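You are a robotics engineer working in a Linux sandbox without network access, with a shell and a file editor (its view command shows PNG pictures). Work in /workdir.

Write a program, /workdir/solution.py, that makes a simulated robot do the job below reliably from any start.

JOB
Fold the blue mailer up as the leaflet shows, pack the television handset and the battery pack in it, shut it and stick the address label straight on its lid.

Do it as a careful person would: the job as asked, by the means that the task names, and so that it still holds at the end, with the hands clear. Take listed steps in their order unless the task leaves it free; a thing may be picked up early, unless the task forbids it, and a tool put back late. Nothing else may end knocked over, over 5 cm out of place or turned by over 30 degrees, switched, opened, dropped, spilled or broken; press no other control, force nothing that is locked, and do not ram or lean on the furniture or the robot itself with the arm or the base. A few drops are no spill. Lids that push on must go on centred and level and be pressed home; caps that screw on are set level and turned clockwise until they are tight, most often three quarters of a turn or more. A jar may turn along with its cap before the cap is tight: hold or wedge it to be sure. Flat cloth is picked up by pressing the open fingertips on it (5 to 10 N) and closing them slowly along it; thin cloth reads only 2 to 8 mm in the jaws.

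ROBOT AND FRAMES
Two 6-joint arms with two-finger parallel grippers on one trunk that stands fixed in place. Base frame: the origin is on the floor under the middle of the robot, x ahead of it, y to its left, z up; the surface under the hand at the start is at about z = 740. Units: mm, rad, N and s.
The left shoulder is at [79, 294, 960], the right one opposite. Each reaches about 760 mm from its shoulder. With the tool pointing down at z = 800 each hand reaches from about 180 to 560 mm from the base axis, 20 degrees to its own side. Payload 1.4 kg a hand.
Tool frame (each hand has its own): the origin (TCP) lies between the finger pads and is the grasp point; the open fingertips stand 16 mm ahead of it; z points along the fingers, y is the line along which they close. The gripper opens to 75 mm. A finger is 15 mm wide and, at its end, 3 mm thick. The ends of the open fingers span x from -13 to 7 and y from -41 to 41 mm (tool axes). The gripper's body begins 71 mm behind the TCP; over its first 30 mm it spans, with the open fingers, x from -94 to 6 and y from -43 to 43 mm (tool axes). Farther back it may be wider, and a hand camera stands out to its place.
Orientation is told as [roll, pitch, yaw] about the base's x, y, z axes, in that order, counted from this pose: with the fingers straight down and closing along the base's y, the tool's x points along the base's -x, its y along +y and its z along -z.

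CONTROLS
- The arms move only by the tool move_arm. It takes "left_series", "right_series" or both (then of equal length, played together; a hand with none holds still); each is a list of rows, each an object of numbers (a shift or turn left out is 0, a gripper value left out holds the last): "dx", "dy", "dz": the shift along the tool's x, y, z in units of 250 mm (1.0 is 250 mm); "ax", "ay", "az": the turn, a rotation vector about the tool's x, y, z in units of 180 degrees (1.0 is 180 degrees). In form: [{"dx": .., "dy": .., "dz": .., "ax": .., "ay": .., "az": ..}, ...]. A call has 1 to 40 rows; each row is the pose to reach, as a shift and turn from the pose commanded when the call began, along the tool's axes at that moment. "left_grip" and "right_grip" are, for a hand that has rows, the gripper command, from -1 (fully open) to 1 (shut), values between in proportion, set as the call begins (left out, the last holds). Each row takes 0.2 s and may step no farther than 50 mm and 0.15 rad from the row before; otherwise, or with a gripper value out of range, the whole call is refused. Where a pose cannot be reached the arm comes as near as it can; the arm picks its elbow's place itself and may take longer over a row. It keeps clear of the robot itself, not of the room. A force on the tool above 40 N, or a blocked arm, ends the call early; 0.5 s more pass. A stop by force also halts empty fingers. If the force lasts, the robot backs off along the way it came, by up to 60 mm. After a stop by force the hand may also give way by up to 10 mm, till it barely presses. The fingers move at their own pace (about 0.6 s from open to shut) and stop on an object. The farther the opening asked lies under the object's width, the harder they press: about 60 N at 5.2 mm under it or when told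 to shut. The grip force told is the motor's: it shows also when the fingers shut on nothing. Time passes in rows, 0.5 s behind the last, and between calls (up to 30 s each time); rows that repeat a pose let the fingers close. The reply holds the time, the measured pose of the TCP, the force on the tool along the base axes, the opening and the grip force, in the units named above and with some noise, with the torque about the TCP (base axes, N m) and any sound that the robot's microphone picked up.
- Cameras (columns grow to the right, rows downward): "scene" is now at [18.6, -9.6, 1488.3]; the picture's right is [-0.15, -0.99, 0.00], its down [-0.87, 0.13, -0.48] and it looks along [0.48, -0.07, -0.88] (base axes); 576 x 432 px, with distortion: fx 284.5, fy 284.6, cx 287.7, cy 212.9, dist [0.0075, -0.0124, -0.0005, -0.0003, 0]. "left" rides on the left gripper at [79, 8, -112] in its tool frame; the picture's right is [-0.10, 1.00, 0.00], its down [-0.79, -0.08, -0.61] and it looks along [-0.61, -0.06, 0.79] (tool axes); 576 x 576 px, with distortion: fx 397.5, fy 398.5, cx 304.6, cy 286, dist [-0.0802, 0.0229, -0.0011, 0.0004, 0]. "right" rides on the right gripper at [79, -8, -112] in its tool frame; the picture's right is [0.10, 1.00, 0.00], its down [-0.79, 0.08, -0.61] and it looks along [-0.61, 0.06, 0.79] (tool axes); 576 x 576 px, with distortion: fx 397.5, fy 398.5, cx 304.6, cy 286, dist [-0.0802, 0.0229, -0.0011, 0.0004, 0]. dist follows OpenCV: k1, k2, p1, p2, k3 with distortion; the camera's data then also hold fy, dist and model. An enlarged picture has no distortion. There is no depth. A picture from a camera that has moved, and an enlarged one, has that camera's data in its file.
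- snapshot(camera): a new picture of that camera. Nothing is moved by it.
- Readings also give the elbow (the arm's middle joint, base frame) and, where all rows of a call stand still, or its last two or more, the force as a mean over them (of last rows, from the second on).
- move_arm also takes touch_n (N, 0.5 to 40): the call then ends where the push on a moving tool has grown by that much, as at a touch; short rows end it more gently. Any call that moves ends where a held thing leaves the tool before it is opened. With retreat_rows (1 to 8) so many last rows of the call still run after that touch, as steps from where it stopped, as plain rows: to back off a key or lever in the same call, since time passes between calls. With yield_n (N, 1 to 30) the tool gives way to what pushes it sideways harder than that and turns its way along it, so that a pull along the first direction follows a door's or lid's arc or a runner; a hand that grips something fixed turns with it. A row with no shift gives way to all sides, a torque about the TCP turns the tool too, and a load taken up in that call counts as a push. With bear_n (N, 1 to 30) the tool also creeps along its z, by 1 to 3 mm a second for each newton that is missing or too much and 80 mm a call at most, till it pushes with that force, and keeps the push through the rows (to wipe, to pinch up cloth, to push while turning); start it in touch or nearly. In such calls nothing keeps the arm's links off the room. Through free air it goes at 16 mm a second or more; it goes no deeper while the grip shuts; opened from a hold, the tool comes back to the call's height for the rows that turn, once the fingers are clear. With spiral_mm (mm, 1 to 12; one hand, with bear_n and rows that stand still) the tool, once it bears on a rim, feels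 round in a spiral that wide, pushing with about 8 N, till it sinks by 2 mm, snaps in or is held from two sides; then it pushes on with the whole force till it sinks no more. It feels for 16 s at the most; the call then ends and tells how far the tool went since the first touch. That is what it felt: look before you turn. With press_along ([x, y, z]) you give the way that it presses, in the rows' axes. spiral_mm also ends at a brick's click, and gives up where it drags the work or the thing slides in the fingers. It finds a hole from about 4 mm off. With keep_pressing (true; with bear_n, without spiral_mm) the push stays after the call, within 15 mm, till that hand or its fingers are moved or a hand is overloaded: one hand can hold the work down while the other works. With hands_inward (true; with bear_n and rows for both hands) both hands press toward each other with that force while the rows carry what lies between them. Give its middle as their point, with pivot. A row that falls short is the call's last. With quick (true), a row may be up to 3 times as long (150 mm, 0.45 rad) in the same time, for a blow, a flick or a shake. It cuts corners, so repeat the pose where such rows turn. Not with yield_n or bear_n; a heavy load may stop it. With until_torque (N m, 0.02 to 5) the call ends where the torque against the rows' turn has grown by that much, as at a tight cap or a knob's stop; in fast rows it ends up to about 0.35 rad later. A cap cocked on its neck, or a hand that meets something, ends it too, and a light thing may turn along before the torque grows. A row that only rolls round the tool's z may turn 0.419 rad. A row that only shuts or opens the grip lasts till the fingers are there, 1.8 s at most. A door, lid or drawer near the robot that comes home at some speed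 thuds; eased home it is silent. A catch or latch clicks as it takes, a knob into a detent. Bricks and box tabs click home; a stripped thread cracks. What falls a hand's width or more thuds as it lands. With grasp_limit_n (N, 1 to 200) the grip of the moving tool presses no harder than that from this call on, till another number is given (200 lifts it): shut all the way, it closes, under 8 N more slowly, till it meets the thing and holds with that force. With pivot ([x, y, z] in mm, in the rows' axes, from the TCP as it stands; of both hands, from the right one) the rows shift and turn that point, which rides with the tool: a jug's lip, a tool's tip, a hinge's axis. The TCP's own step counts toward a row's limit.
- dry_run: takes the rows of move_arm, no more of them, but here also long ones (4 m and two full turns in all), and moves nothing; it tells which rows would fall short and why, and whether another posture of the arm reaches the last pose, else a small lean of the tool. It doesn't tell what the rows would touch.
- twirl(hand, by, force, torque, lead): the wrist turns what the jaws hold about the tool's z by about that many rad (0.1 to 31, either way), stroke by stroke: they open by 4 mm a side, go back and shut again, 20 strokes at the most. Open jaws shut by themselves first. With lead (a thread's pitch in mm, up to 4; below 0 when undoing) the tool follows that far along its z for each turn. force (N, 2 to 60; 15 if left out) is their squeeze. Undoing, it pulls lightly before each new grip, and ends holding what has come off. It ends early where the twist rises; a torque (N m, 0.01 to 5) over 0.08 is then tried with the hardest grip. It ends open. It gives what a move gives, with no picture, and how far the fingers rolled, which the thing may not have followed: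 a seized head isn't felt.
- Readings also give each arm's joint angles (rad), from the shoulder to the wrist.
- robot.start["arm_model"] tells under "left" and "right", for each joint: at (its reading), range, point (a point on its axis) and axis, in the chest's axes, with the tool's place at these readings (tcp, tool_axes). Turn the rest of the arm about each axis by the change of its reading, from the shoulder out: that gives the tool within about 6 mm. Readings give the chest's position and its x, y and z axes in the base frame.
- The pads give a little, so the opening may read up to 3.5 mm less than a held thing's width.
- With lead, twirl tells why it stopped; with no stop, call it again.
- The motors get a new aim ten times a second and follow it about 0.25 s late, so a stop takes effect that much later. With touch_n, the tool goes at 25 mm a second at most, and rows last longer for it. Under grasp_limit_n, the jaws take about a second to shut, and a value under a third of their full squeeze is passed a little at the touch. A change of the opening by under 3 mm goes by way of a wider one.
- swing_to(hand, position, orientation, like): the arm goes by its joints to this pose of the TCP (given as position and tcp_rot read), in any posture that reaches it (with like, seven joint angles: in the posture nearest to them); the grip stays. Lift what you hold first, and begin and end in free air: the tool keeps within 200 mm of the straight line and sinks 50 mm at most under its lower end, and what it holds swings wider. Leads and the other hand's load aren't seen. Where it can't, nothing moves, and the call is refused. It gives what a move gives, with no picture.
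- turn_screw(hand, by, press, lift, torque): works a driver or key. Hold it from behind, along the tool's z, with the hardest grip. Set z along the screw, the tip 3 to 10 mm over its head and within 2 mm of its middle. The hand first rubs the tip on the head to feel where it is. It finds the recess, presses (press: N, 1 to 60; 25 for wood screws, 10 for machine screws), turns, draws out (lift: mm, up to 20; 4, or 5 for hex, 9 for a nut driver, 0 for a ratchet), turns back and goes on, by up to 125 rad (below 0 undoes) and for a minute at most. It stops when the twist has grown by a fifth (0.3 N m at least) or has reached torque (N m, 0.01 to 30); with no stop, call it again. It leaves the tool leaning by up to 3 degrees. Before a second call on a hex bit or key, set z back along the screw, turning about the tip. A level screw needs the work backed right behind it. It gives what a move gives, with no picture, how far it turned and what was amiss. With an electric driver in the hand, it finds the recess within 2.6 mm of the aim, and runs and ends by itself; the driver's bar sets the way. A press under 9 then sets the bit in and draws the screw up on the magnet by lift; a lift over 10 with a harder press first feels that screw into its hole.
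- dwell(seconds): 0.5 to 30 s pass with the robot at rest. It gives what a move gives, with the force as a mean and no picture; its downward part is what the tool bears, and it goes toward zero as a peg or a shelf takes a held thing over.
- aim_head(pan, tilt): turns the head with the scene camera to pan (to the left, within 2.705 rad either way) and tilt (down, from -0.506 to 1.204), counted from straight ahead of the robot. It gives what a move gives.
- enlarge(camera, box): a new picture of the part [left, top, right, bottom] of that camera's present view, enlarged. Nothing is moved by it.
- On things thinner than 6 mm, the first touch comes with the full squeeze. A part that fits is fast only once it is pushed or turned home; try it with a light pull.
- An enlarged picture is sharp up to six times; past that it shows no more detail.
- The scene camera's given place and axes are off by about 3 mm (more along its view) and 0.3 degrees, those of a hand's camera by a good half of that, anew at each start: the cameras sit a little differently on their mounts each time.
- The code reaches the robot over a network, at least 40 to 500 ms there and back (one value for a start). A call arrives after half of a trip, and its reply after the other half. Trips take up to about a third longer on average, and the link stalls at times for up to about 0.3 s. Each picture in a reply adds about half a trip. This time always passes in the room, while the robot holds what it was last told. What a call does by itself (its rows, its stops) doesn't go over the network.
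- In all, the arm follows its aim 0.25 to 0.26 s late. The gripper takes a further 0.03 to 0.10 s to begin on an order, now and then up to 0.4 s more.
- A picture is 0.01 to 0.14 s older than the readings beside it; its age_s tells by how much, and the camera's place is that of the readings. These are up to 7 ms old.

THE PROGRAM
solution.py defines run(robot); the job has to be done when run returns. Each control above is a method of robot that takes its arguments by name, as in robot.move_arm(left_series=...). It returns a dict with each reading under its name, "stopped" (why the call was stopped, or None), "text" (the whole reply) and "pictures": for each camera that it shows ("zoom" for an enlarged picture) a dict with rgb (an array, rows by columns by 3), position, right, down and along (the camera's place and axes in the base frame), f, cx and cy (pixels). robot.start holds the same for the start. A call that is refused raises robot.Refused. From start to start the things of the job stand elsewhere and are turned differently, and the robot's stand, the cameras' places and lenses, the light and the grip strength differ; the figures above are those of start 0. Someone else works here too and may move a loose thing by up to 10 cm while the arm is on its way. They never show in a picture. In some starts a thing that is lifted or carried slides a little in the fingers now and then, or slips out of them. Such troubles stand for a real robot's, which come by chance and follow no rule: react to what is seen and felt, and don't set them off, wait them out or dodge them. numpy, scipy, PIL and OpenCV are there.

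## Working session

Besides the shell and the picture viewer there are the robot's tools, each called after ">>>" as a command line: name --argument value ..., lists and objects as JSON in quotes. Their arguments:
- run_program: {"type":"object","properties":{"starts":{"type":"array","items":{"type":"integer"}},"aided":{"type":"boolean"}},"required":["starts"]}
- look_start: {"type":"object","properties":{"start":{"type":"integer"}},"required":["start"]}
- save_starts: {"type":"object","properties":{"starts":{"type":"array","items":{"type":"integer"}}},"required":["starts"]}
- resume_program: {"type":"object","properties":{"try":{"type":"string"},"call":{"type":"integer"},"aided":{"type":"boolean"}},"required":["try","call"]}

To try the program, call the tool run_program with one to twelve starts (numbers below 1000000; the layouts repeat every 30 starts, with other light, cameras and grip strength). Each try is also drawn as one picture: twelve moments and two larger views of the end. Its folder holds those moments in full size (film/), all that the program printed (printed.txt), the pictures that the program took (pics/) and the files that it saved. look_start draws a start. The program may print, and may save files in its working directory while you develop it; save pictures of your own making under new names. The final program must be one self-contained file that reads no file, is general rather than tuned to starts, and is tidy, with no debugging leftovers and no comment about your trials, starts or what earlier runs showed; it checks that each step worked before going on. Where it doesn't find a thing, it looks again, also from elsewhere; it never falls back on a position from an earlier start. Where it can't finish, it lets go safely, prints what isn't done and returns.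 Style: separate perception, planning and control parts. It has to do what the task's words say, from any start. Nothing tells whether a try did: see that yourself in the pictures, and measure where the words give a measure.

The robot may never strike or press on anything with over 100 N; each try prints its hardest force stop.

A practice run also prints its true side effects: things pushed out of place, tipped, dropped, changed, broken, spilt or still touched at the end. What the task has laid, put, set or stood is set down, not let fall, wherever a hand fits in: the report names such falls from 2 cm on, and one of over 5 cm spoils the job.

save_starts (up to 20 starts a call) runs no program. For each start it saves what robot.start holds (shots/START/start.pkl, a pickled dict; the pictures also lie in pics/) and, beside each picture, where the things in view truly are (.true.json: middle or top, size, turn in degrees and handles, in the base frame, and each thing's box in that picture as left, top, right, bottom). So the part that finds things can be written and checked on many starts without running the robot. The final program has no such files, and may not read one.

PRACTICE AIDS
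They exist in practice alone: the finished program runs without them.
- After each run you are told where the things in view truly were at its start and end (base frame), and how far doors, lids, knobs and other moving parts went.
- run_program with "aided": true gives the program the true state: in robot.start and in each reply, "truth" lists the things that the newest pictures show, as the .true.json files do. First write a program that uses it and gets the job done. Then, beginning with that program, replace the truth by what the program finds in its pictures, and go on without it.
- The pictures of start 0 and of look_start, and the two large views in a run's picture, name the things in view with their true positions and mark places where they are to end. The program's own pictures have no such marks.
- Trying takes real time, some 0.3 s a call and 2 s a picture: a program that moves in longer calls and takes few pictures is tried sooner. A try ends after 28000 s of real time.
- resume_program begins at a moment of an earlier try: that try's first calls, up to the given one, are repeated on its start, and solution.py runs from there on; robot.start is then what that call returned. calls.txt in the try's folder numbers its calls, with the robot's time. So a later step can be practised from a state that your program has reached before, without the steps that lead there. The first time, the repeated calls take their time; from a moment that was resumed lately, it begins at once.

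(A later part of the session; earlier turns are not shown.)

```bash
cd /workdir; cat src/a_geometry.py src/c_planning.py
```

```text
"""Fold the blue mailer, pack the handset and the battery pack, shut it and label it.

Lengths are in mm, forces in N and angles in degrees unless a name says otherwise.
The mailer's frame has u along its long side (to the right when the lid points away
from the robot), v toward the lid and w up from the table.
"""
import re
from collections import Counter, namedtuple
from contextlib import suppress
from copy import copy
from dataclasses import dataclass, field, replace
from functools import partial

import cv2
import numpy as np
from scipy import ndimage, sparse
from scipy.optimize import least_squares
from scipy.sparse.csgraph import dijkstra
from scipy.spatial.transform import Rotation


class Setback(Exception):
    """A step did not work; it may be tried again."""


class Slip(Setback):
    """What the fingers held has left them."""


# ======================================================================================
# Geometry: frames, the mailer's panels and the arms
# ======================================================================================

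TABLE = 740.0
CARD = 2.2
LEFT, RIGHT = -1, 1
SIDES = (RIGHT, LEFT)
HAND_NAME = {LEFT: "left", RIGHT: "right"}
U, V, UP = np.eye(3)
TOOL_DOWN = np.diag([-1.0, 1.0, -1.0])


def vec(*values):
    return np.array(values, float)


def unit(v):
    return v / np.linalg.norm(v, axis=-1, keepdims=True)


def rotation(rotvec):
    """Rotation matrix of a rotation vector in rad."""
    angle = np.sqrt(np.dot(rotvec, rotvec))
    if angle < 1e-12:
        return np.eye(3)
    x, y, z = np.asarray(rotvec) / angle
    cross = np.array([[0, -z, y], [z, 0, -x], [-y, x, 0]])
    return np.eye(3) + np.sin(angle) * cross + (1 - np.cos(angle)) * cross @ cross


def rotvec(matrix):
    return Rotation.from_matrix(matrix).as_rotvec()


def turn(axis, degrees):
    return rotation(np.radians(degrees) * axis)


def cos(degrees):
    return np.cos(np.radians(degrees))


def sin(degrees):
    return np.sin(np.radians(degrees))


def wrap(degrees, period=360.0):
    return (degrees + period / 2) % period - period / 2


@dataclass
class Place:
    """Where a thing lies on the table."""
    x: float
    y: float
    yaw: float

    @property
    def axes(self):
        return turn(UP, self.yaw)

    @property
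    def origin(self):
        return vec(self.x, self.y, TABLE)

    def world(self, points):
        return np.asarray(points, float) @ self.axes.T + self.origin

    def local(self, points):
        return (points - self.origin) @ self.axes

    def distance(self, other):
        return np.hypot(self.x - other.x, self.y - other.y)


Panel = namedtuple("Panel", "parent hinge axis outline")


def _panels():
    """The blank's panels, parents first, with their outlines as it lies flat."""
    panels = {}

    def add(name, parent, hinge, axis, outline):
        flat = np.array([(u, v, CARD / 2) for u, v in outline], float)
        if np.cross(flat, np.roll(flat, -1, 0))[:, 2].sum() < 0:
            flat = flat[::-1]
        panels[name] = Panel(parent, vec(*hinge, CARD / 2), axis, flat)

    def across(half):
        return half + [(-u, v) for u, v in half[::-1]]

    def along(side, half):
        return [(side * u, v) for u, v in half + [(u, -v) for u, v in half[::-1]]]

    add("base", None, (0, 0), U, across([(98.3, -54), (98.3, 54)]))
    add("front", "base", (0, -54), -U, across([(95, -54), (95, -114.5), (10.3, -114.5)]))
    add("back", "base", (0, 54), U, across([(95, 54), (95, 115.2)]))
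    add("lid", "back", (0, 115.2), U, across([(87, 115.2), (87, 220)]))
    corner = [(62 + 20 * cos(a), 253.3 + 20 * sin(a)) for a in (0, 30, 60, 90)]
    add("flap", "lid", (0, 220), U, across([(82, 220)] + corner))
    ear = [(95, 56.8), (141.5, 56.8), (144.2, 59.5), (144.2, 97), (119.5, 110.5), (95, 112.3)]
    wing = [(87, 117.3), (97, 119.5), (107, 124.5), (117, 133), (126, 143.5), (133, 153.5),
            (138.5, 163), (138.5, 194), (87, 211.5)]
    for s in SIDES:
        add(("front ear", s), "front", (95 * s, 0), -s * V, [(s * u, -v) for u, v in ear])
        add(("back ear", s), "back", (95 * s, 0), -s * V, [(s * u, v) for u, v in ear])
        add(("wing", s), "lid", (87 * s, 0), -s * V, [(s * u, v) for u, v in wing])
        add(("outer", s), "base", (98.3 * s, 0), -s * V, along(s, [(98.3, 55), (159.3, 55)]))
        add(("top", s), ("outer", s), (159.3 * s, 0), -s * V, along(s, [(159.3, 52), (166, 51.6)]))
        add(("inner", s), ("top", s), (166 * s, 0), -s * V, along(s, [(166, 51.6), (224.5, 48.3)]))
    return panels


PANELS = _panels()


def panel_frames(angles):
    """For each panel the rotation and shift that take its flat points to the folded ones."""
    frames = {"base": (np.eye(3), np.zeros(3))}
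    for name, panel in PANELS.items():
        if panel.parent is not None:
            axes, shift = frames[panel.parent]
            fold = turn(panel.axis, angles.get(name, 0.0))
            frames[name] = axes @ fold, shift + axes @ (panel.hinge - fold @ panel.hinge)
    return frames


def folded(angles, name, point):
    """Where a point (u, v, w) of the flat blank, on the given panel, is after folding."""
    axes, shift = panel_frames(angles)[name]
    return axes @ np.asarray(point, float) + shift


class Arm:
    """Kinematics of one arm's six moving joints (rad), from the robot's own model."""
    MOVING = [0, 1, 3, 4, 5, 6]

    def __init__(self, model, chest):
        self.home = np.array(model["at"])[self.MOVING]
        self.low, self.high = np.array(model["range"])[self.MOVING].T
        self.points = np.array(model["point"])[self.MOVING] + chest
        self.axes = unit(np.array(model["axis"])[self.MOVING])
        self.tcp = np.array(model["tcp"]) + chest
        self.tool = Rotation.from_matrix(np.array(model["tool_axes"]).T).as_matrix()

    def chain(self, q):
        """The TCP, the tool's axes, and a point on each joint's axis with that axis."""
        total, shift, points, axes = np.eye(3), np.zeros(3), [], []
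        for point, axis, angle in zip(self.points, self.axes, q - self.home):
            points.append(total @ point + shift)
            axes.append(total @ axis)
            step = rotation(axis * angle)
            shift = shift + total @ (point - step @ point)
            total = total @ step
        return total @ self.tcp + shift, total @ self.tool, np.array(points), np.array(axes)

    def pose(self, q):
        return self.chain(q)[:2]

    def jacobian(self, q, at):
        tcp, tool, points, axes = self.chain(q)
        return np.vstack([np.cross(axes, tcp + tool @ at - points).T, axes.T])

    def solve(self, tcp, tool, q):
        """The joint angles near q that reach a pose, and what is left of the error."""
        weights = vec(1, 1, 1, 200, 200, 200)
        for _ in range(40):
            now, now_tool, points, axes = self.chain(q)
            error = np.r_[tcp - now, rotvec(tool @ now_tool.T)] * weights
            if np.abs(error).max() < 0.03:
                break
            jacobian = np.vstack([np.cross(axes, now - points).T, axes.T]) * weights[:, None]
            step = np.linalg.solve(jacobian.T @ jacobian + 25 * np.eye(6), jacobian.T @ error)
            q = np.clip(q + step * min(1, 0.5 / np.abs(step).max()), self.low, self.high)
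        return q, np.abs(error).max()


# ======================================================================================
# Planning: where the fingers go to fold, pack and label
# ======================================================================================

TIP = vec(1, 0, 16)         # the end of the shut fingers in the tool's frame
OPEN = 75.0
CREASE_GIVES = 15.0         # the angle from which a fresh crease keeps some of its fold
CREASE_MOMENT = 1.1         # N mm for each mm of a crease, once it gives
FRONT_EDGE = vec(-26, -114.5)
FLAT_PLACE = Place(300, 70, -90)    # where the flat blank is clear of the trunk and the leaflet
WORK_PLACE = Place(415, 70, -90)    # where the mailer is folded once its lid is off the table
WING_PLACES = {RIGHT: Place(400, 50, -92), LEFT: Place(400, -30, -88)}   # where a hand can turn a wing
LID_PLACES = {RIGHT: Place(400, 70, -122), LEFT: Place(400, -50, -58)}   # where it can straddle the lid
SHUT_PLACE = Place(390, 10, -92)
WING_FOLD = 110.0           # how far a wing is turned before it is pressed flat
FLAP_FOLD = 116.0           # how far the tuck flap is creased
FLAT_GAP = 12.0             # the opening at which a wing is squeezed onto the lid
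TUCK_GAP = 56.0             # the opening at which the fingers straddle the flap's crease
WALL_STOP = 139.0           # how far a wall folds before its ears meet the card


@dataclass
class Way:
    """A pose of the tool, told by where its point `at` is, and the push it exerts there."""
    point: np.ndarray
    axes: np.ndarray
    force: np.ndarray = field(default_factory=lambda: np.zeros(3))
    at: np.ndarray = field(default_factory=TIP.copy)
    rows: int = 1

    @property
    def tcp(self):
        return self.point - self.axes @ self.at

    def moved(self, shift=0.0, force=(0, 0, 0), rows=1):
        return Way(self.point + shift, self.axes, vec(*force), self.at, rows)

    def toward(self, other, share):
        point = self.tcp + self.axes @ other.at
        return Way(point + (other.point - point) * share,
                   self.axes @ rotation(rotvec(self.axes.T @ other.axes) * share),
                   self.force + (other.force - self.force) * share, other.at)


def tool(camera, lean=0.0, toward=None):
    """Tool axes with the camera on the given side and the fingers leaning `toward`."""
    camera = unit(camera)
    axes = np.column_stack([camera, np.cross(-UP, camera), -UP])
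    return turn(unit(np.cross(-UP, camera if toward is None else toward)), lean) @ axes


def leading(axes, direction):
    """The point of the shut fingers' end that is foremost in a direction."""
    x, y, _ = direction @ axes
    return TIP + vec(7 * np.tanh(6 * x), 3 * np.tanh(6 * y), 0)


def crease_length(name):
    panel = PANELS[name]
    on_hinge = np.abs((panel.outline - panel.hinge) @ np.cross(panel.axis, UP)) < 0.5
    return np.ptp(panel.outline[on_hinge] @ panel.axis)


def lever_of(name, point):
    """How far a point (u, v) of a panel is from the panel's crease."""
    panel = PANELS[name]
    return abs((vec(*point, 0) - panel.hinge) @ np.cross(panel.axis, UP))


def rest_after(angle):
    """The angle to which a crease springs back after a brief fold."""
    return 0.55 * (angle - CREASE_GIVES)


def crease_moment(name, angle, rest):
    """What a crease pushes back with (N mm): a spring up to its farthest fold, then it gives."""
    farthest = CREASE_GIVES + max(rest / 0.55, rest)
    share = np.clip((angle - rest) / (farthest - rest), 0, 1)
    return crease_length(name) * share * CREASE_MOMENT


@dataclass
class Mailer:
    place: Place
    angles: dict

    def way(self, point, axes, force=(0, 0, 0), at=TIP, rows=1):
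        """A way given in the mailer's frame."""
        frame = self.place.axes
        return Way(self.place.world(point), frame @ axes, frame @ vec(*force), vec(*at), rows)

    def bent(self, changes):
        return Mailer(self.place, {**self.angles, **changes})

    def slope(self, name, edge):
        """How far a panel's free edge has risen from the table, as an angle."""
        rise = folded(self.angles, name, (*edge, 0))[2] / lever_of(name, edge)
        return np.degrees(np.arcsin(np.clip(rise, 0, 1)))

    def push(self, name, point, angle, axes, load=1.0, clear=0.0, at=None):
        """The fingers on the outside of a panel (`clear` mm off it), folding it to an angle."""
        frame, shift = panel_frames({**self.angles, name: angle})[name]
        flat = vec(*point, -clear)
        force = load * crease_moment(name, angle, self.angles[name]) / lever_of(name, point)
        normal = frame @ UP
        return self.way(frame @ flat + shift, axes, normal * force,
                        leading(axes, normal) if at is None else at)

    def push_edge(self, name, edge, angle, axes, thrust, overlap=0.0, gap=0.0, load=1.0):
        """A finger's back on a panel's free edge, thrusting it toward its crease as it rises.

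        The finger reaches `overlap` mm past the edge; once the panel leans away from the finger,
        it is the tip that pushes, on the panel's face.
        """
        frame = panel_frames({**self.angles, name: angle})[name][0]
        flat_inward = np.cross(PANELS[name].axis, UP)
        inward, normal = frame @ flat_inward, frame @ UP
        ahead = np.sign(flat_inward @ axes[:, 1])
        tip = leading(axes, flat_inward) + vec(0, ahead * gap / 2, 0)
        shaft = unit(vec(0, ahead * 0.19, -1))
        if normal @ axes @ shaft < 0:
            return self.push(name, edge + flat_inward[:2] * overlap, angle, axes, load, at=tip)
        way = self.push(name, edge, angle, axes, load, at=tip + shaft * overlap)
        thrust *= min(normal @ axes @ shaft * 2, 1)
        return way.moved(force=way.force + self.place.axes @ inward * thrust)


def heading(degrees):
    return vec(cos(degrees), sin(degrees), 0)


def between(first, last, step=14.0):
    """Even steps after the first value, up to the last."""
    return np.linspace(first, last, int(np.ceil(abs(last - first) / step)) + 1)[1:]


def prying(mailer, name, edge, slope, axes):
    """A finger that raises a panel by its edge; an inner wall bends at three creases."""
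    mailer, thrust = mailer.bent({name: 0.0}), np.interp(slope, (25, 54), (9.5, 3))
    if name[0] == "inner":
        outer = np.interp(slope, (20, 54), (0, 12))
        slope = (slope - outer) / 2
        mailer = mailer.bent({("outer", name[1]): outer, ("top", name[1]): slope})
    return mailer.push_edge(name, edge, slope, axes, thrust)


def holding(mailer, side):
    """A hand that holds the base down, leaning in over its own side wall."""
    u, lean = (38, 30) if mailer.angles["outer", side] > 60 else (45, 33)
    return mailer.way((u * side, 0, CARD), tool(side * U, lean, -side * U), -18 * UP)


def resisting(holder, way):
    """A holding hand that takes up its share of the other hand's push."""
    return holder.moved(force=holder.force - 0.55 * way.force * (1, 1, 0))


def on_wing(mailer, wall, lid=0.0, load=1.0):
    """The right fingers shut on the right wing, holding the back wall and the lid at two angles."""
    wing = np.interp(wall, (0, 70), (48, 20))
    frame, shift = panel_frames({"back": wall, "lid": lid, ("wing", RIGHT): wing})["wing", RIGHT]
    axes = frame @ turn(UP, 8) @ tool(-V, 90, -U)
    tip = frame @ vec(109, 176, CARD / 2) + shift
    moment = crease_moment("back", wall, mailer.angles["back"]) + 1
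    force = (moment + 0.7 * crease_moment("lid", -lid, -mailer.angles["lid"])) / 61
    line = folded({"back": wall}, "back", (tip[0], 54 + moment / force, CARD / 2))
    return mailer.way(line, axes, force * load * turn(U, wall) @ UP, TIP + (line - tip) @ axes)


def tipping(mailer, angle):
    """The right fingers on the lid, tipping the blank back about its back crease."""
    point = folded(mailer.angles, "lid", (35, 165, CARD))
    return mailer.way(V * 54 + turn(U, -angle) @ (point - V * 54), tool(U, 30, V))


def at_front_wall(angle):
    """The axes of the left hand at the front wall: it leans outward, and over as the wall folds."""
    share = np.interp(angle, (55, 110), (0, 1))
    return turn(U, 29 + 10 * share) @ turn(V, -22) @ tool(heading(184 - 18 * share))


def behind_front_wall(mailer, angle, load=1.0):
    """The left fingers behind the front wall as it folds."""
    thrust, overlap = load * np.interp(angle, (45, 70), (5, 0)), np.interp(angle, (40, 80), (15, 20))
    return mailer.push_edge("front", FRONT_EDGE, angle, at_front_wall(angle), thrust, overlap, load=load)


def behind_ear(mailer, side, angle, load=1.0, clear=0.0):
    """The fingers under the lid's wing, pushing a back ear forward; its wall gives a little."""
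    ear = ("back ear", side)
    wall = np.interp(angle - mailer.angles[ear], (0, 20), (mailer.angles["back"], 93))
    return mailer.bent({"back": wall}).push(ear, (side * 133, 76), angle, tool(-V, 58, -side * U), load, clear)


def on_ear(mailer, wall, side, angle):
    """The fingers shut on an ear from above, holding it at an angle and its wall near upright."""
    back, lean, upright = (1, 32, 88) if wall == "back" else (-1, 0, 85)
    stand = np.interp(angle, (20, 100), (mailer.angles[wall], upright))
    frame, shift = panel_frames({wall: stand, (wall + " ear", side): angle})[wall + " ear", side]
    camera, ahead = side * back * U, -back * V
    axes = turn(UP, -side * back * lean) @ np.column_stack([camera, np.cross(ahead, camera), ahead])
    return mailer.way(frame @ vec(side * (127 - 2 * back), back * 83, CARD / 2) + shift, frame @ axes)


def at_side_wall(side, forward=4.0, inward=4.0):
    return turn(V, inward * side) @ tool(-V, forward, V)


# Strokes that roll a side wall: the opening, and for each way the inner fingertip's u and w,
# the hand's lean and the push's u and w.
WEDGE = (0, ((196, 54, 18, -3, 0), (188, 40, 38, -2.5, 0), (175, 21, 43, -2.5, 0), (161, 12, 43, -3, 0)))
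LIFT = (0, ((150, 28, 40, -1.5, 1.5), (132, 44, 35, -2, 1), (103, 52, 28, -3, 0), (99, 73, 25, -2, 0)))
STRADDLE = (56, ((110, 105, 25, 0, 0), (96, 84, 25, 0, 0)))
TUCK = ((56, ((74, 74, 25, -1, -2), (50, 66, 25, -2, -2))), (50, ((52, 53, 10, -1, -3),)),
        (45, ((55, 40, 3, 0, -2),)), (34, ((66, 28, 0, 0, -2),)), (20, ((80, 25, 0, 0, -2),)))


def rolling(mailer, side, stroke):
    gap, ways = stroke
    return [mailer.way((side * u, 0, w), at_side_wall(side, np.interp(u, (111, 186), (13, 4)), lean),
                       (side * out, 0, up), TIP + vec(0, side * (gap / 2 + 1), 0), 3)
            for u, w, lean, out, up in ways]


def pinching(mailer, side, height, push, rows=5):
    """The fingers on both faces of a rolled side wall, pushing down."""
    return mailer.way((95 * side, -4, height), at_side_wall(side, 13, 0), -push * UP, rows=rows)


# How a thing is packed: its widths across the axes that may be gripped, the fingers' pitch, the
# camera's heading in the mailer's frame, the v at which it is lowered and laid down, and its roll.
PACKING = {HANDSET: ({0: HANDSET.width}, 0, 180, 8, 25, 8),
           BATTERY: ({90: BATTERY.length}, 12, 270, -27, -20, 0)}
WIDTHS = {HANDSET: {0: HANDSET.width}, BATTERY: {0: BATTERY.width, 90: BATTERY.length}}
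Grasp = namedtuple("Grasp", "camera pitch width")


def grasps(place, across, pitches):
    """Grasps of a lying thing, given its widths across some of its axes, least leaning first."""
    options = [Grasp((place.yaw + axis + half) % 360, pitch, width) for pitch in pitches
               for axis, width in across.items() for half in (0, 180)]
    return sorted(options, key=lambda g: 2 * g.pitch + 0.3 * abs(g.camera - 170) + g.width)


def on_thing(point, grasp, height=0.0):
    """The fingers astride a thing whose underside is at a point or some way above it."""
    side = heading(grasp.camera)
    axes = tool(side, grasp.pitch, -side)
    lowest = TIP + vec(7, 0, 0)
    return Way(point + 6 * side + (3 + height) * UP, axes, at=lowest)


def carrying(points, grasp, camera):
    """Ways through points, with the camera going round by the robot's side to a new heading."""
    lengths = np.cumsum(np.linalg.norm(np.diff(points, axis=0)[:, :2], axis=1)) + 1
    lengths = np.r_[0, lengths] / lengths[-1]
    shares = np.unique(np.r_[lengths, 0.35, 0.7])
    return [on_thing(vec(*(np.interp(share, lengths, axis) for axis in np.transpose(points))),
                     grasp._replace(camera=grasp.camera + (camera - grasp.camera) * share))
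            for share in shares]


def on_side_wall(mailer, side, height=40.0):
    """The fingers on both faces of a locked side wall, clear of the lid."""
    return mailer.way((95 * side, -8, height), at_side_wall(side, 32, 0))


def on_flap(mailer, angle, load=1.0):
    """The right fingers shut on the tuck flap from its side; the lid goes back as it folds."""
    rest = mailer.angles["lid"]
    lid = rest + load * np.interp(angle, (30, FLAP_FOLD), (0, 1)) * (27 - mailer.angles["back"] - rest)
    frame, shift = panel_frames({**mailer.angles, "lid": lid, "flap": angle})["flap"]
    return mailer.way(frame @ vec(54, 238, CARD / 2) + shift, frame @ at_lid_edge(RIGHT, 32))


def at_lid_edge(side, skew):
    """Tool axes, in the flat blank's frame, of fingers that come at the lid from one side."""
    return turn(UP, skew * side) @ tool(-V, 90, -side * U)


def on_raised_wing(mailer, side, angle):
    """The fingers shut on a wing of the raised lid."""
    frame, shift = panel_frames({**mailer.angles, ("wing", side): angle})["wing", side]
    return mailer.way(frame @ vec(112 * side, 176, CARD / 2) + shift, frame @ at_lid_edge(side, 6))


def astride_lid(mailer, side, ahead, height, gap, push=0.0):
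    """One finger behind the lid and the other over its inside, `ahead` mm past a wing's crease."""
    frame, shift = panel_frames(mailer.angles)["lid"]
    return mailer.way(frame @ vec((87 - ahead) * side, 165, height) + shift, frame @ at_lid_edge(side, 16),
                      -side * U * push, TIP + vec(0, side * gap / 2, 0), 2)


def on_lid(mailer, slope, point, load=1.0, clear=0.0):
    """The left fingers on the outside of the lid, which they bring over to a slope."""
    wall = np.interp(load * (slope - mailer.angles["back"] - mailer.angles["lid"]), (0, 20),
                     (mailer.angles["back"], 91))
    axes = tool(-V, np.interp(slope, (60, 150), (70, 45)), U)
    return mailer.bent({"back": wall}).push("lid", point, slope - wall, axes, load, clear)


def on_wall_top(mailer, side, v):
    """A finger laid across a side wall's top, where it holds the tray down clear of the lid."""
    axes = turn(UP, -20 * side) @ tool(-V, 68, -side * U)
    return mailer.way((98 * side, v, 63), axes, -16 * UP, TIP + vec(0, -4.4 * side, -7.5))


def astride_flap(mailer, slope, angle, lever, load=1.0, press=0.0):
    """The right hand's front fingertip on the tuck flap and its other fingertip on the lid."""
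    angles = {"back": 90, "lid": slope - 90, "flap": angle}
    frames = panel_frames(angles)
    front, corner = folded(angles, "flap", (22, 220 + lever, 0)), folded(angles, "lid", (22, 220, 0))
    along = -frames["lid"][0] @ V
    foot = corner + along * ((front - corner) @ along)
    back = foot + along * np.sqrt(TUCK_GAP ** 2 - np.sum((front - foot) ** 2))
    across = unit(front - back)
    force = frames["lid"][0] @ UP * press
    if load:
        force += frames["flap"][0] @ UP * load * crease_moment("flap", angle, mailer.angles["flap"]) / lever
    return mailer.way((front + back) / 2, np.column_stack([U, across, np.cross(U, across)]), force)


LabelGrasp = namedtuple("LabelGrasp", "camera pitch skew")
LABEL_SPOT = vec(22, 0, 61)         # the label's middle on the shut lid, as the leaflet shows it
LABEL_FREE = 67.0                   # how much of the label stands out of the fingers


def label_grasps():
    """Grasps of the label's free end, each with a place for the box; the easiest come first."""
    places = (SHUT_PLACE, Place(395, -15, -75), Place(395, -25, -58), Place(395, -30, -42))
    options = [(LabelGrasp(camera, pitch, skew), place) for camera in SIDES for pitch in (42, 50, 58)
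               for skew in (0, 18, -18, 34, -34) for place in places]
    return sorted(options, key=lambda o: o[0].pitch + 0.3 * abs(o[0].skew) + 0.15 * (o[1].yaw + 92))


def at_label(grasp, pitch):
    """Tool axes of fingers that slope down along the label, one above it and one below."""
    return tool(grasp.camera * U, 90 - pitch, V) @ turn(V, grasp.skew)


def on_label(label, grasp):
    """Ways to the label's free end: before it, astride it, lifting it, and shut on it."""
    frame, axes = Mailer(replace(label, yaw=label.yaw + 90), {}), at_label(grasp, grasp.pitch)
    along = vec(0, cos(grasp.pitch), -sin(grasp.pitch))
    astride, bend = vec(0, -28, LABEL.top), vec(0, -15, LABEL.top)
    return [frame.way(point, axes) for point in (astride - 45 * along, astride, astride + 7 * UP, bend - 10 * along)]


def laying_label(mailer, grasp, slope):
    """The fingers with the label, whose far end stays on the lid as its slope lessens."""
    chord = LABEL_FREE - 1.5 * (1 - slope / 46)
    return mailer.way(LABEL_SPOT + vec(0, LABEL.length / 2 - chord * cos(slope), 3 + chord * sin(slope)),
                      at_label(grasp, 42))


def route(start, goal, hindrance, low, cell):
    """Places through which the flat blank slides to a goal over the least hindrance."""
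    radius, yaws = int(310 / cell), goal.yaw + np.arange(0, 360, 10.0)
    padded = np.pad(hindrance.astype(np.float32), radius)
    x, y = (low[i] + cell * np.arange(hindrance.shape[i]) for i in range(2))
    rows, columns = (x > 245) & (x < 485), (y > -205) & (y < 155)
    toll = 1 + np.array([cv2.matchTemplate(padded, cv2.dilate(
        blank_mask(yaw, cell, radius), np.ones((3, 3))).astype(np.float32), cv2.TM_CCORR
    )[rows][:, columns] for yaw in yaws]).clip(0)
    nodes = np.stack(np.meshgrid(yaws, x[rows], y[columns], indexing="ij"), -1).reshape(-1, 3)
    index = np.arange(toll.size).reshape(toll.shape)
    graph = sparse.csr_matrix((toll.size, toll.size))
    for step in list(np.ndindex(3, 3, 3))[:13]:
        step = np.array(step) - 1
        a, b = (grid[:, 1:-1, 1:-1].ravel() for grid in (index, np.roll(index, step, (0, 1, 2))))
        cost = np.linalg.norm(step * (2.5, 1, 1)) * (toll.ravel()[a] + toll.ravel()[b])
        graph += sparse.csr_matrix((cost, (a, b)), graph.shape)
    inner = index[:, 1:-1, 1:-1].ravel()
    first, last = (inner[(np.abs(wrap(nodes[inner, 0] - p.yaw))
                          + np.abs(nodes[inner, 1:] - (p.x, p.y)).sum(1)).argmin()]
                   for p in (start, goal))
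    toward, path = dijkstra(graph, False, last, True)[1], [first]
    while path[-1] != last:
        path.append(toward[path[-1]])
    places = [start] + [Place(*nodes[i, [1, 2, 0]]) for i in path[2:-1:2]] + [goal]
    turns = np.unwrap([place.yaw for place in places], period=360)
    return [replace(place, yaw=yaw) for place, yaw in zip(places, turns)]


def dragging(side, spot):
    """The axes of a hand that presses on a spot: it leans away from the other and from afar."""
    far = np.interp(spot[0], (270, 450), (-0.3, 1))
    return tool(-side * V, 16 + 8 * max(far, 0), unit(side * V + far * U))


def drag_points(path):
    """Two points of the blank that stay side by side and within reach along a path."""
    middle = Place(max(p.x for p in path), path[0].y, (path[0].yaw + path[-1].yaw) / 2)
    nearer = np.clip(middle.x - 420, 0, 35)
    inside = cv2.erode(blank_mask(0, 1.0, 300), np.ones((27, 27)))
    points = {}
    for side in SIDES:
        trials = [middle.axes.T @ vec(-nearer, -y * side, CARD) for y in range(135, 60, -5)]
        points[side] = next((p for p in trials if inside[int(p[0]) + 300, int(p[1]) + 300]),
                            trials[-1])
    return points


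def viewing(point, target):
    """A way at a point from which the hand's camera has the target in view."""
    away = (point - target) * (1, 1, 0) - vec(90, 0, 0)
    pitch = np.degrees(np.arctan2(np.linalg.norm(away), point[2] - target[2] + 128))
    return Way(point, tool(away, np.clip(pitch - 38, 0, 25), -unit(away)))


def first_stations(place):
    """Pairs of poses from which both hands see the blank, wherever it lies."""
    return [{side: viewing(vec(x, -y * side, TABLE + height), place.world(V * 60))
             for side in SIDES} for x, y, height in ((390, 230, 130), (300, 130, 120), (250, 240, 190))]


def working_stations():
    """Pairs of poses like those of the folding, from which the hands see the blank."""
    mailer = Mailer(replace(WORK_PLACE, x=WORK_PLACE.x - 50), {})

    def poses(side):
        out = side * U
        return [mailer.way((150 * side, 0, 110), tool(out - 0.2 * V, 10, -out)),
                mailer.way((130 * side, -20, 120), tool(-0.8 * out - 0.6 * V, 35)),
                mailer.way((100 * side, -60, 110), tool(-V, 40, -out)),
                mailer.way((110 * side, -90, 120), tool(0.5 * out - V, 20, V - 0.5 * out))]
    return [dict(zip(SIDES, pair)) for pair in zip(*map(poses, SIDES))]


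def watching(place, side):
    """A pose beside the mailer from which the hand's camera sees all of it."""
    frame = Place(np.clip(place.x, 345, 430), np.clip(place.y, -60, 90), -90)
    return Mailer(frame, {}).way((230 * side, -40, 130), tool(-V, 50, -side * U))


def in_the_way(thing, place):
    """Whether a thing lies where the blank and the hands will need the table."""
    return any(x < 610 and y < 335 for x, y, _ in place.world(corners(thing)))


def free_spot(thing, others):
    """Where a thing is laid aside: within easy reach, and clear of the other things."""
    def room(spot):
        gaps = [np.abs(place.world(corners(other) * share)[:, :2] - spot) - corners(thing)[0, :2]
                for other, place in others.items() for share in (0, 0.5, 1)]
        return min([45] + [gap.max(1).min() for gap in gaps])

    spots = [vec(x, y) for y in (378, 440) for x in (335, 385, 435, 475)]
    return max(spots if thing is HANDSET else spots[3::-1] + spots[4:], key=room)
```

```bash
cd /workdir; cat src/d_control.py src/e_job.py
```

```text
# ======================================================================================
# Control: the two hands
# ======================================================================================

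STIFFNESS = vec(80, 80, 80, 10, 10, 10) * 1000      # of the joints, N mm / rad
FRICTION = vec(350, 1050, 950, 70, 70, 70)          # of the joints, N mm
MOST_BEND = vec(142, 0.43)                          # mm, rad: beyond it an arm counts as blocked
MOST_ROWS = 40

TRUNK = vec(153, 851)                               # front and top of the trunk's plate
HULL = np.array([(87, 0, -122, 32), (0, 0, 0, 26), (0, 0, -40, 45), (-44, 0, -110, 50),
                 (-44, 0, -166, 50)] + [(x, y, -80, 29) for x in (-81, -5) for y in (-50, 50)])

Row = namedtuple("Row", "tcp axes goal drift way")


def apart(a, b):
    """Distance and angle (rad) between two poses."""
    return np.linalg.norm(a.tcp - b.tcp), np.linalg.norm(rotvec(a.axes.T @ b.axes))


def blend(a, b, share):
    """A row part of the way from one row to the next."""
    twist = rotvec(a.axes.T @ b.axes)
    return b._replace(tcp=a.tcp + (b.tcp - a.tcp) * share, axes=a.axes @ rotation(twist * share))


def trunk_gap(tcp, axes):
    """The room between the trunk and balls that enclose the hand."""
    out = (tcp + HULL[:, :3] @ axes.T)[:, ::2] - TRUNK
    return (np.linalg.norm(out.clip(0), axis=1) + out.max(1).clip(None, 0) - HULL[:, 3]).min()


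class Hand:
    """One arm: what it reads, how far off that reading is, and what it was last told."""

    def __init__(self, side, start):
        self.side, self.name = side, HAND_NAME[side]
        self.arm = Arm(start["arm_model"][self.name], vec(*start["chest position"]))
        self.offset = np.zeros(6)
        self.sag = np.zeros(6)
        self.astray = False
        self.read(start)
        self.resync()

    def read(self, reply):
        self.read_tcp = vec(*reply[self.name + "_position"])
        self.read_axes = (Rotation.from_euler("xyz", reply[self.name + "_tcp_rot"]).as_matrix()
                          @ TOOL_DOWN)
        joints = vec(*reply[self.name + "_joint angles"])[Arm.MOVING]
        self.joints = self.arm.solve(self.read_tcp, self.read_axes, joints)[0]
        self.force = vec(*reply[self.name + "_wrist_force"])
        self.gap = reply[self.name + "_finger_gap"]

    def pose(self):
        return self.arm.pose(self.joints + self.offset)

    def point(self, at=TIP):
        tcp, axes = self.pose()
        return tcp + axes @ at

    @property
    def way(self):
        return self.told.way

    def push(self):
        """The force that the fingers exert, judged by how far the joints are deflected."""
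        command = self.arm.solve(self.told.tcp, self.told.axes, self.joints)[0]
        torque = STIFFNESS * (command - self.joints - self.sag) - FRICTION * self.told.drift
        levers = self.arm.jacobian(self.joints + self.offset, self.way.at)[:3].T
        return np.linalg.lstsq(levers / FRICTION[:, None], torque / FRICTION, rcond=None)[0]

    def slack(self, way):
        """How many degrees the joints are from their limits at a way; below zero out of reach."""
        joints, start = self.arm.home, Way(*self.arm.pose(self.arm.home), at=np.zeros(3))
        for share in (0.3, 0.6, 1):
            stage = start.toward(way, share)
            joints, error = self.arm.solve(stage.tcp, stage.axes, joints)
        joints = joints - self.offset
        room = np.degrees(np.minimum(joints - self.arm.low, self.arm.high - joints).min())
        return min(room - error, trunk_gap(way.tcp, way.axes))

    def resync(self):
        """After a stop the arm's aim is where it stands."""
        way = Way(self.point(), self.pose()[1])
        self.told = Row(self.read_tcp, self.read_axes, self.joints, np.zeros(6), way)

    def fall_short(self, rows, short):
        """A call ended between two rows: the arm's aim is known only roughly."""
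        share = np.clip(1 - short / max(apart(*rows)[0], 0.1), 0, 1)
        self.told, self.astray = blend(*rows, share), True

    def recalibrate(self, offset):
        self.offset = offset
        tcp, axes = self.arm.pose(self.told.goal + offset)
        self.told = self.told._replace(way=Way(tcp + axes @ TIP, axes))

    def learn_sag(self):
        self.sag = np.clip(self.sag + 0.6 * (self.told.goal - self.joints), -0.03, 0.03)

    def plan(self, ways):
        """Commands that make the soft joints follow the ways and push as they say."""
        goal, drift, rows = self.told.goal, self.told.drift, []
        low, high = self.arm.low + 0.02, self.arm.high - 0.02
        for way in ways:
            true, error = self.arm.solve(way.tcp, way.axes, goal + self.offset)
            if error > 6:
                raise Setback(f"the {self.name} hand does not reach {way.point.round()}")
            drift = np.clip(drift + (true - self.offset - goal) / 0.004, -1, 1)
            goal = true - self.offset
            jacobian = self.arm.jacobian(true, way.at)
            bend = jacobian[:3].T @ way.force / STIFFNESS
            strain = np.linalg.norm((jacobian @ bend).reshape(2, 3), axis=1) / MOST_BEND
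            command = goal + self.sag + bend / max(*strain, 1) + FRICTION * drift / STIFFNESS
            rows.append(Row(*self.arm.pose(np.clip(command, low, high)), goal, drift, way))
        return rows

    def series(self, rows):
        tcp, axes = self.told.tcp, self.told.axes
        steps = [np.r_[axes.T @ (row.tcp - tcp) / 250, rotvec(axes.T @ row.axes) / np.pi]
                 for row in rows]
        return [dict(zip(("dx", "dy", "dz", "ax", "ay", "az"), step.tolist())) for step in steps]


class Body:
    """Moves both hands along ways given in the base frame."""

    def __init__(self, robot):
        self.robot = robot
        self.hands = {side: Hand(side, robot.start) for side in SIDES}
        self.clicks = 0

    def call(self, name, **arguments):
        reply = getattr(self.robot, name)(**arguments)
        if "left_position" in reply:
            for hand in self.hands.values():
                hand.read(reply)
        self.clicks += "".join(re.findall(r"heard:.*", reply["text"])).count("click")
        trace(self, name, reply)  # DEV
        return reply

    def wait(self, seconds):
        self.call("dwell", seconds=seconds)

    def go(self, ways, gaps=None, step=30.0, free=False, **options):
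        """Play the ways of one or both hands together; `free` says that they end in free air."""
        gaps = gaps or {}
        ways = {**{side: [self.hands[side].way] for side in gaps}, **ways}
        rows = self._rows(self._interpolated(ways, step))
        check_rows(self, rows)  # DEV
        grips = {HAND_NAME[side] + "_grip": 1 - 2 * gap / OPEN for side, gap in gaps.items()}
        most = MOST_ROWS
        most = DEV.pop("chunk", most)  # DEV
        for first in range(0, len(next(iter(rows.values()))), most):
            part = {side: rows[side][first:first + most] for side in rows}
            series = {HAND_NAME[s] + "_series": self.hands[s].series(part[s]) for s in part}
            before = {side: self.hands[side].told for side in part}
            for side in part:
                self.hands[side].told = part[side][-1]
            reply = self.call("move_arm", **series, **grips, **options)
            if reply["stopped"]:
                for hand in self.hands.values():
                    hand.resync()
                raise (Slip if "left the tool" in reply["stopped"] else Setback)(reply["stopped"])
            short = re.search(r"out of reach.*?\(row (\d+):.*?short by ([\d.]+) mm", reply["text"])
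            if short:
                index = int(short[1]) - 1
                for side in part:
                    self.hands[side].fall_short(([before[side]] + part[side])[index:index + 2],
                                                float(short[2]))
                if first + index < len(rows[side]) - 3:
                    raise Setback("a hand could not follow its way")
        if free:
            for side in rows:
                self.settle(self.hands[side])

    def insist(self, ways, gaps=None, **options):
        """Go on to the ends of the ways even if card that lay between the fingers gives way."""
        for _ in range(4):
            try:
                return self.go(ways, gaps, **options)
            except Slip:
                ways = {side: track[-1:] for side, track in ways.items()}

    def settle(self, hand):
        """In free air: restore the arm's aim if a row fell short, else learn how it sags."""
        if hand.astray:
            angles = Rotation.from_matrix(hand.told.axes @ TOOL_DOWN).as_euler("xyz")
            try:
                self.call("swing_to", hand=hand.name, position=hand.told.tcp.tolist(),
                          orientation=angles.tolist(), like=np.insert(hand.joints, 2, 0).tolist())
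            except self.robot.Refused as refusal:
                raise Setback(f"the {hand.name} hand does not reach its place") from refusal
            hand.astray = False
        else:
            hand.learn_sag()

    def _interpolated(self, ways, step):
        legs = max(map(len, ways.values()))
        tracks = {side: [self.hands[side].way] + track + track[-1:] * (legs - len(track))
                  for side, track in ways.items()}
        fine = {side: [] for side in ways}
        for leg in range(legs):
            pairs = {side: track[leg:leg + 2] for side, track in tracks.items()}
            count = 1
            for a, b in pairs.values():
                shift, angle = apart(a, b)
                count = max(count, b.rows if b is not a else 1, shift / step, angle / 0.12,
                            np.linalg.norm(a.force - b.force) / 5)
            count = int(np.ceil(count))
            for side, (a, b) in pairs.items():
                fine[side] += [a.toward(b, (i + 1) / count) for i in range(count)]
        return fine

    def _rows(self, ways):
        plans = {side: self.hands[side].plan(track) for side, track in ways.items()}
        rows = {side: [self.hands[side].told] for side in plans}
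        for targets in zip(*plans.values()):
            strides = [apart(rows[side][-1], row) for side, row in zip(plans, targets)]
            count = int(np.ceil(max(max(shift / 48, angle / 0.145, 1) for shift, angle in strides)))
            for side, row in zip(plans, targets):
                last = rows[side][-1]
                rows[side] += [blend(last, row, (i + 1) / count) for i in range(count)]
        return {side: track[1:] + track[-1:] for side, track in rows.items()}


class Eyes:
    """Takes pictures, with the cameras' poses corrected."""

    def __init__(self, body):
        self.body = body
        pictures = body.robot.start["pictures"]
        self.calibration = Calibration(body.hands, pictures)
        self.overview = Picture(pictures["scene"])

    def scene(self, points=None):
        """The head's view, enlarged to the given points."""
        if points is None:
            data = self.body.call("snapshot", camera="scene")["pictures"]["scene"]
            self.overview = Picture(data)
        else:
            pixels, size = self.overview.project(points), self.overview.size
            low = np.clip(pixels.min(0) - 10, 0, size - 40)
            high = np.clip(pixels.max(0) + 10, low + 40, size)
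            box = np.r_[low, high].round().astype(int).tolist()
            data = self.body.call("enlarge", camera="scene", box=box)["pictures"]["zoom"]
        return self.calibration.picture(Calibration.SCENE, data)

    def hand(self, side):
        name = HAND_NAME[side]
        return self.calibration.picture(side, self.body.call("snapshot", camera=name)["pictures"][name])


# ======================================================================================
# The job
# ======================================================================================

MOST_ATTEMPTS = 5
Step = namedtuple("Step", "name act expected", defaults=[{}])


class Job:
    def __init__(self, robot):
        self.body = Body(robot)
        self.hands = self.body.hands
        self.go = self.body.go
        self.eyes = Eyes(self.body)
        self.mailer = None
        self.holder = None          # the hand that grips the tray's wall
        self.carried = None         # the thing in the left hand, and its grasp
        self.things = {}            # where the loose things were last seen
        self.packed = set()
        self.locked = set()         # the side walls whose tabs have clicked

    # ---- moves that all steps share ----

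    @staticmethod
    def parking(side):
        return Way(vec(250, -330 * side, 985), TOOL_DOWN)

    def park(self, sides=SIDES, gaps=None):
        self.go({side: [self.parking(side)] for side in sides}, gaps, step=45, free=True)

    def withdraw(self):
        """Take the free hands to where their cameras see the whole mailer; tell which they are."""
        sides = [side for side in SIDES if side != self.holder]
        self.go({side: [watching(self.mailer.place, side)] for side in sides}, step=45, free=True)
        return sides

    def overhead(self, side, way, height=110.0):
        """A way above another one, drawn in toward the shoulder to stay within reach."""
        rise = max(TABLE + height - way.point[2], 0)
        inward = unit((self.parking(side).point - way.point) * (1, 1, 0))
        return way.moved(UP * rise + inward * max(rise - 60, 0) * 0.6)

    def reach(self, ways, gaps=None):
        """Bring hands from above to ways that lie in free air."""
        tracks = {side: [self.overhead(side, way), self.overhead(side, way, 75), way]
                  for side, way in ways.items()}
        self.go(tracks, gaps, step=45, free=True)

    def bear(self, ways, force=None):
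        """Set the fingers down softly from just above their ways and press."""
        self.go({side: [way.moved(UP * 3, rows=2), way.moved(force=-UP * 2, rows=4),
                        way.moved(force=-UP * 4, rows=2), way.moved(force=-UP * force) if force else way]
                 for side, way in ways.items()})

    def lift_off(self, sides, height=50.0):
        """Take the load off the fingers where they stand, and raise them."""
        tracks = {}
        for side in sides:
            way = self.hands[side].way
            way = replace(way, point=self.hands[side].point(way.at))
            tracks[side] = [way.moved(force=UP * way.force[2] / 2), way.moved(UP * 4, rows=2),
                            way.moved(UP * height)]
        self.go(tracks)

    def crease(self, side):
        """Hold a fold, easing the push as the crease gives."""
        way = self.hands[side].way
        self.go({side: [way.moved(force=0.84 * way.force, rows=30)]})
        self.body.wait(6)

    def pry(self, side, name, edge, axes, holder, top):
        """Raise a flat panel by friction on its edge, and keep the finger behind it."""
        inward = self.mailer.place.axes @ np.cross(PANELS[name].axis, UP)
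        ways = [replace(prying(self.mailer, name, edge, slope, axes), rows=2)
                for slope in (0, 0, *between(0, top, 6))]
        outside = ways[0].moved(-9 * inward - UP)
        holder = holder.moved(force=-20 * UP)
        self.reach({side: outside.moved(UP * 14), -side: holder.moved(UP * 14)},
                   dict.fromkeys(SIDES, 0))
        self.bear({-side: holder})
        for _ in range(4):
            self.bear({side: outside}, 4)
            self.go({side: [ways[0].moved(force=ways[0].force - 4 * UP, rows=9)],
                     -side: [resisting(holder, ways[0])]})
            DEV["chunk"] = DEV.get("pry chunk", 40)  # DEV
            self.go({side: ways, -side: [resisting(holder, way) for way in ways]})
            if self.hands[side].push() @ inward > 1.0:
                return
            self.go({side: [ways[-1].moved(-20 * inward), outside.moved(20 * UP)], -side: [holder]})
        raise Setback("an edge of the card keeps slipping off the finger")

    # ---- finding the blank and calibrating the hands ----

    def find_blank(self):
        """The flat blank's place and the picture that shows it."""
        coarse = match_blank(self.eyes.scene())
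        if coarse is None:
            raise Setback("the flat blank is not in view")
        picture = self.eyes.scene(coarse.world(RIM_POINTS))
        place = fit_blank(picture, coarse)
        if place is None:
            raise Setback("the blank's outline does not fit")
        self.mailer = Mailer(place, dict.fromkeys(PANELS, 0.0))
        DEV["place"] = place  # DEV
        return picture

    def calibrate(self, stations):
        pictures, place = [], self.mailer.place
        for ways in stations:
            self.go({side: [way] for side, way in ways.items()}, step=45, free=True)
            pictures += [(side, self.eyes.hand(side)) for side in ways]
        self.park()
        pictures.append((Calibration.SCENE, self.eyes.scene(place.world(RIM_POINTS))))
        after = fit_blank(pictures[-1][1], place)
        if after is None or after.distance(place) > 3 or abs(after.yaw - place.yaw) > 1:
            raise Setback("the blank was moved during the calibration")
        calibration = self.eyes.calibration
        counts = calibration.learn(after, pictures)
        self.mailer.place = Place(*calibration.places[-1])
        if min(counts[side] for side in SIDES) < 2:
            raise Setback("a hand's camera did not see enough of the blank")

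    # ---- finding the loose things ----

    def locate(self, thing):
        """Look for a thing with the head, then with the hand on its side out of the way and as the eye."""
        side = RIGHT if thing is LABEL else LEFT
        region = np.array([(x, -y * side, TABLE) for x in (200, 680) for y in (60, 600)])
        self.park([side])
        place = find_thing(self.eyes.scene(region), thing)
        for x, y in ((330, 150), (300, 400), (430, 260), (230, 280)):
            if place is None:
                station = viewing(vec(x, -y * side, TABLE + 190), vec(x + 130, -(y + 40) * side, TABLE))
                self.go({side: [station]}, {side: OPEN}, step=45, free=True)
                place = find_thing(self.eyes.scene(region), thing) or find_thing(self.eyes.hand(side), thing)
        if place is None:
            raise Setback(f"the {thing.name} is not in view")
        self.things[thing] = place
        return place

    def locate_closely(self, thing, near):
        """Look at a thing with the hand that hovers over it; None if that does not show it."""
        return find_thing(self.eyes.hand(RIGHT if thing is LABEL else LEFT), thing, near)
```

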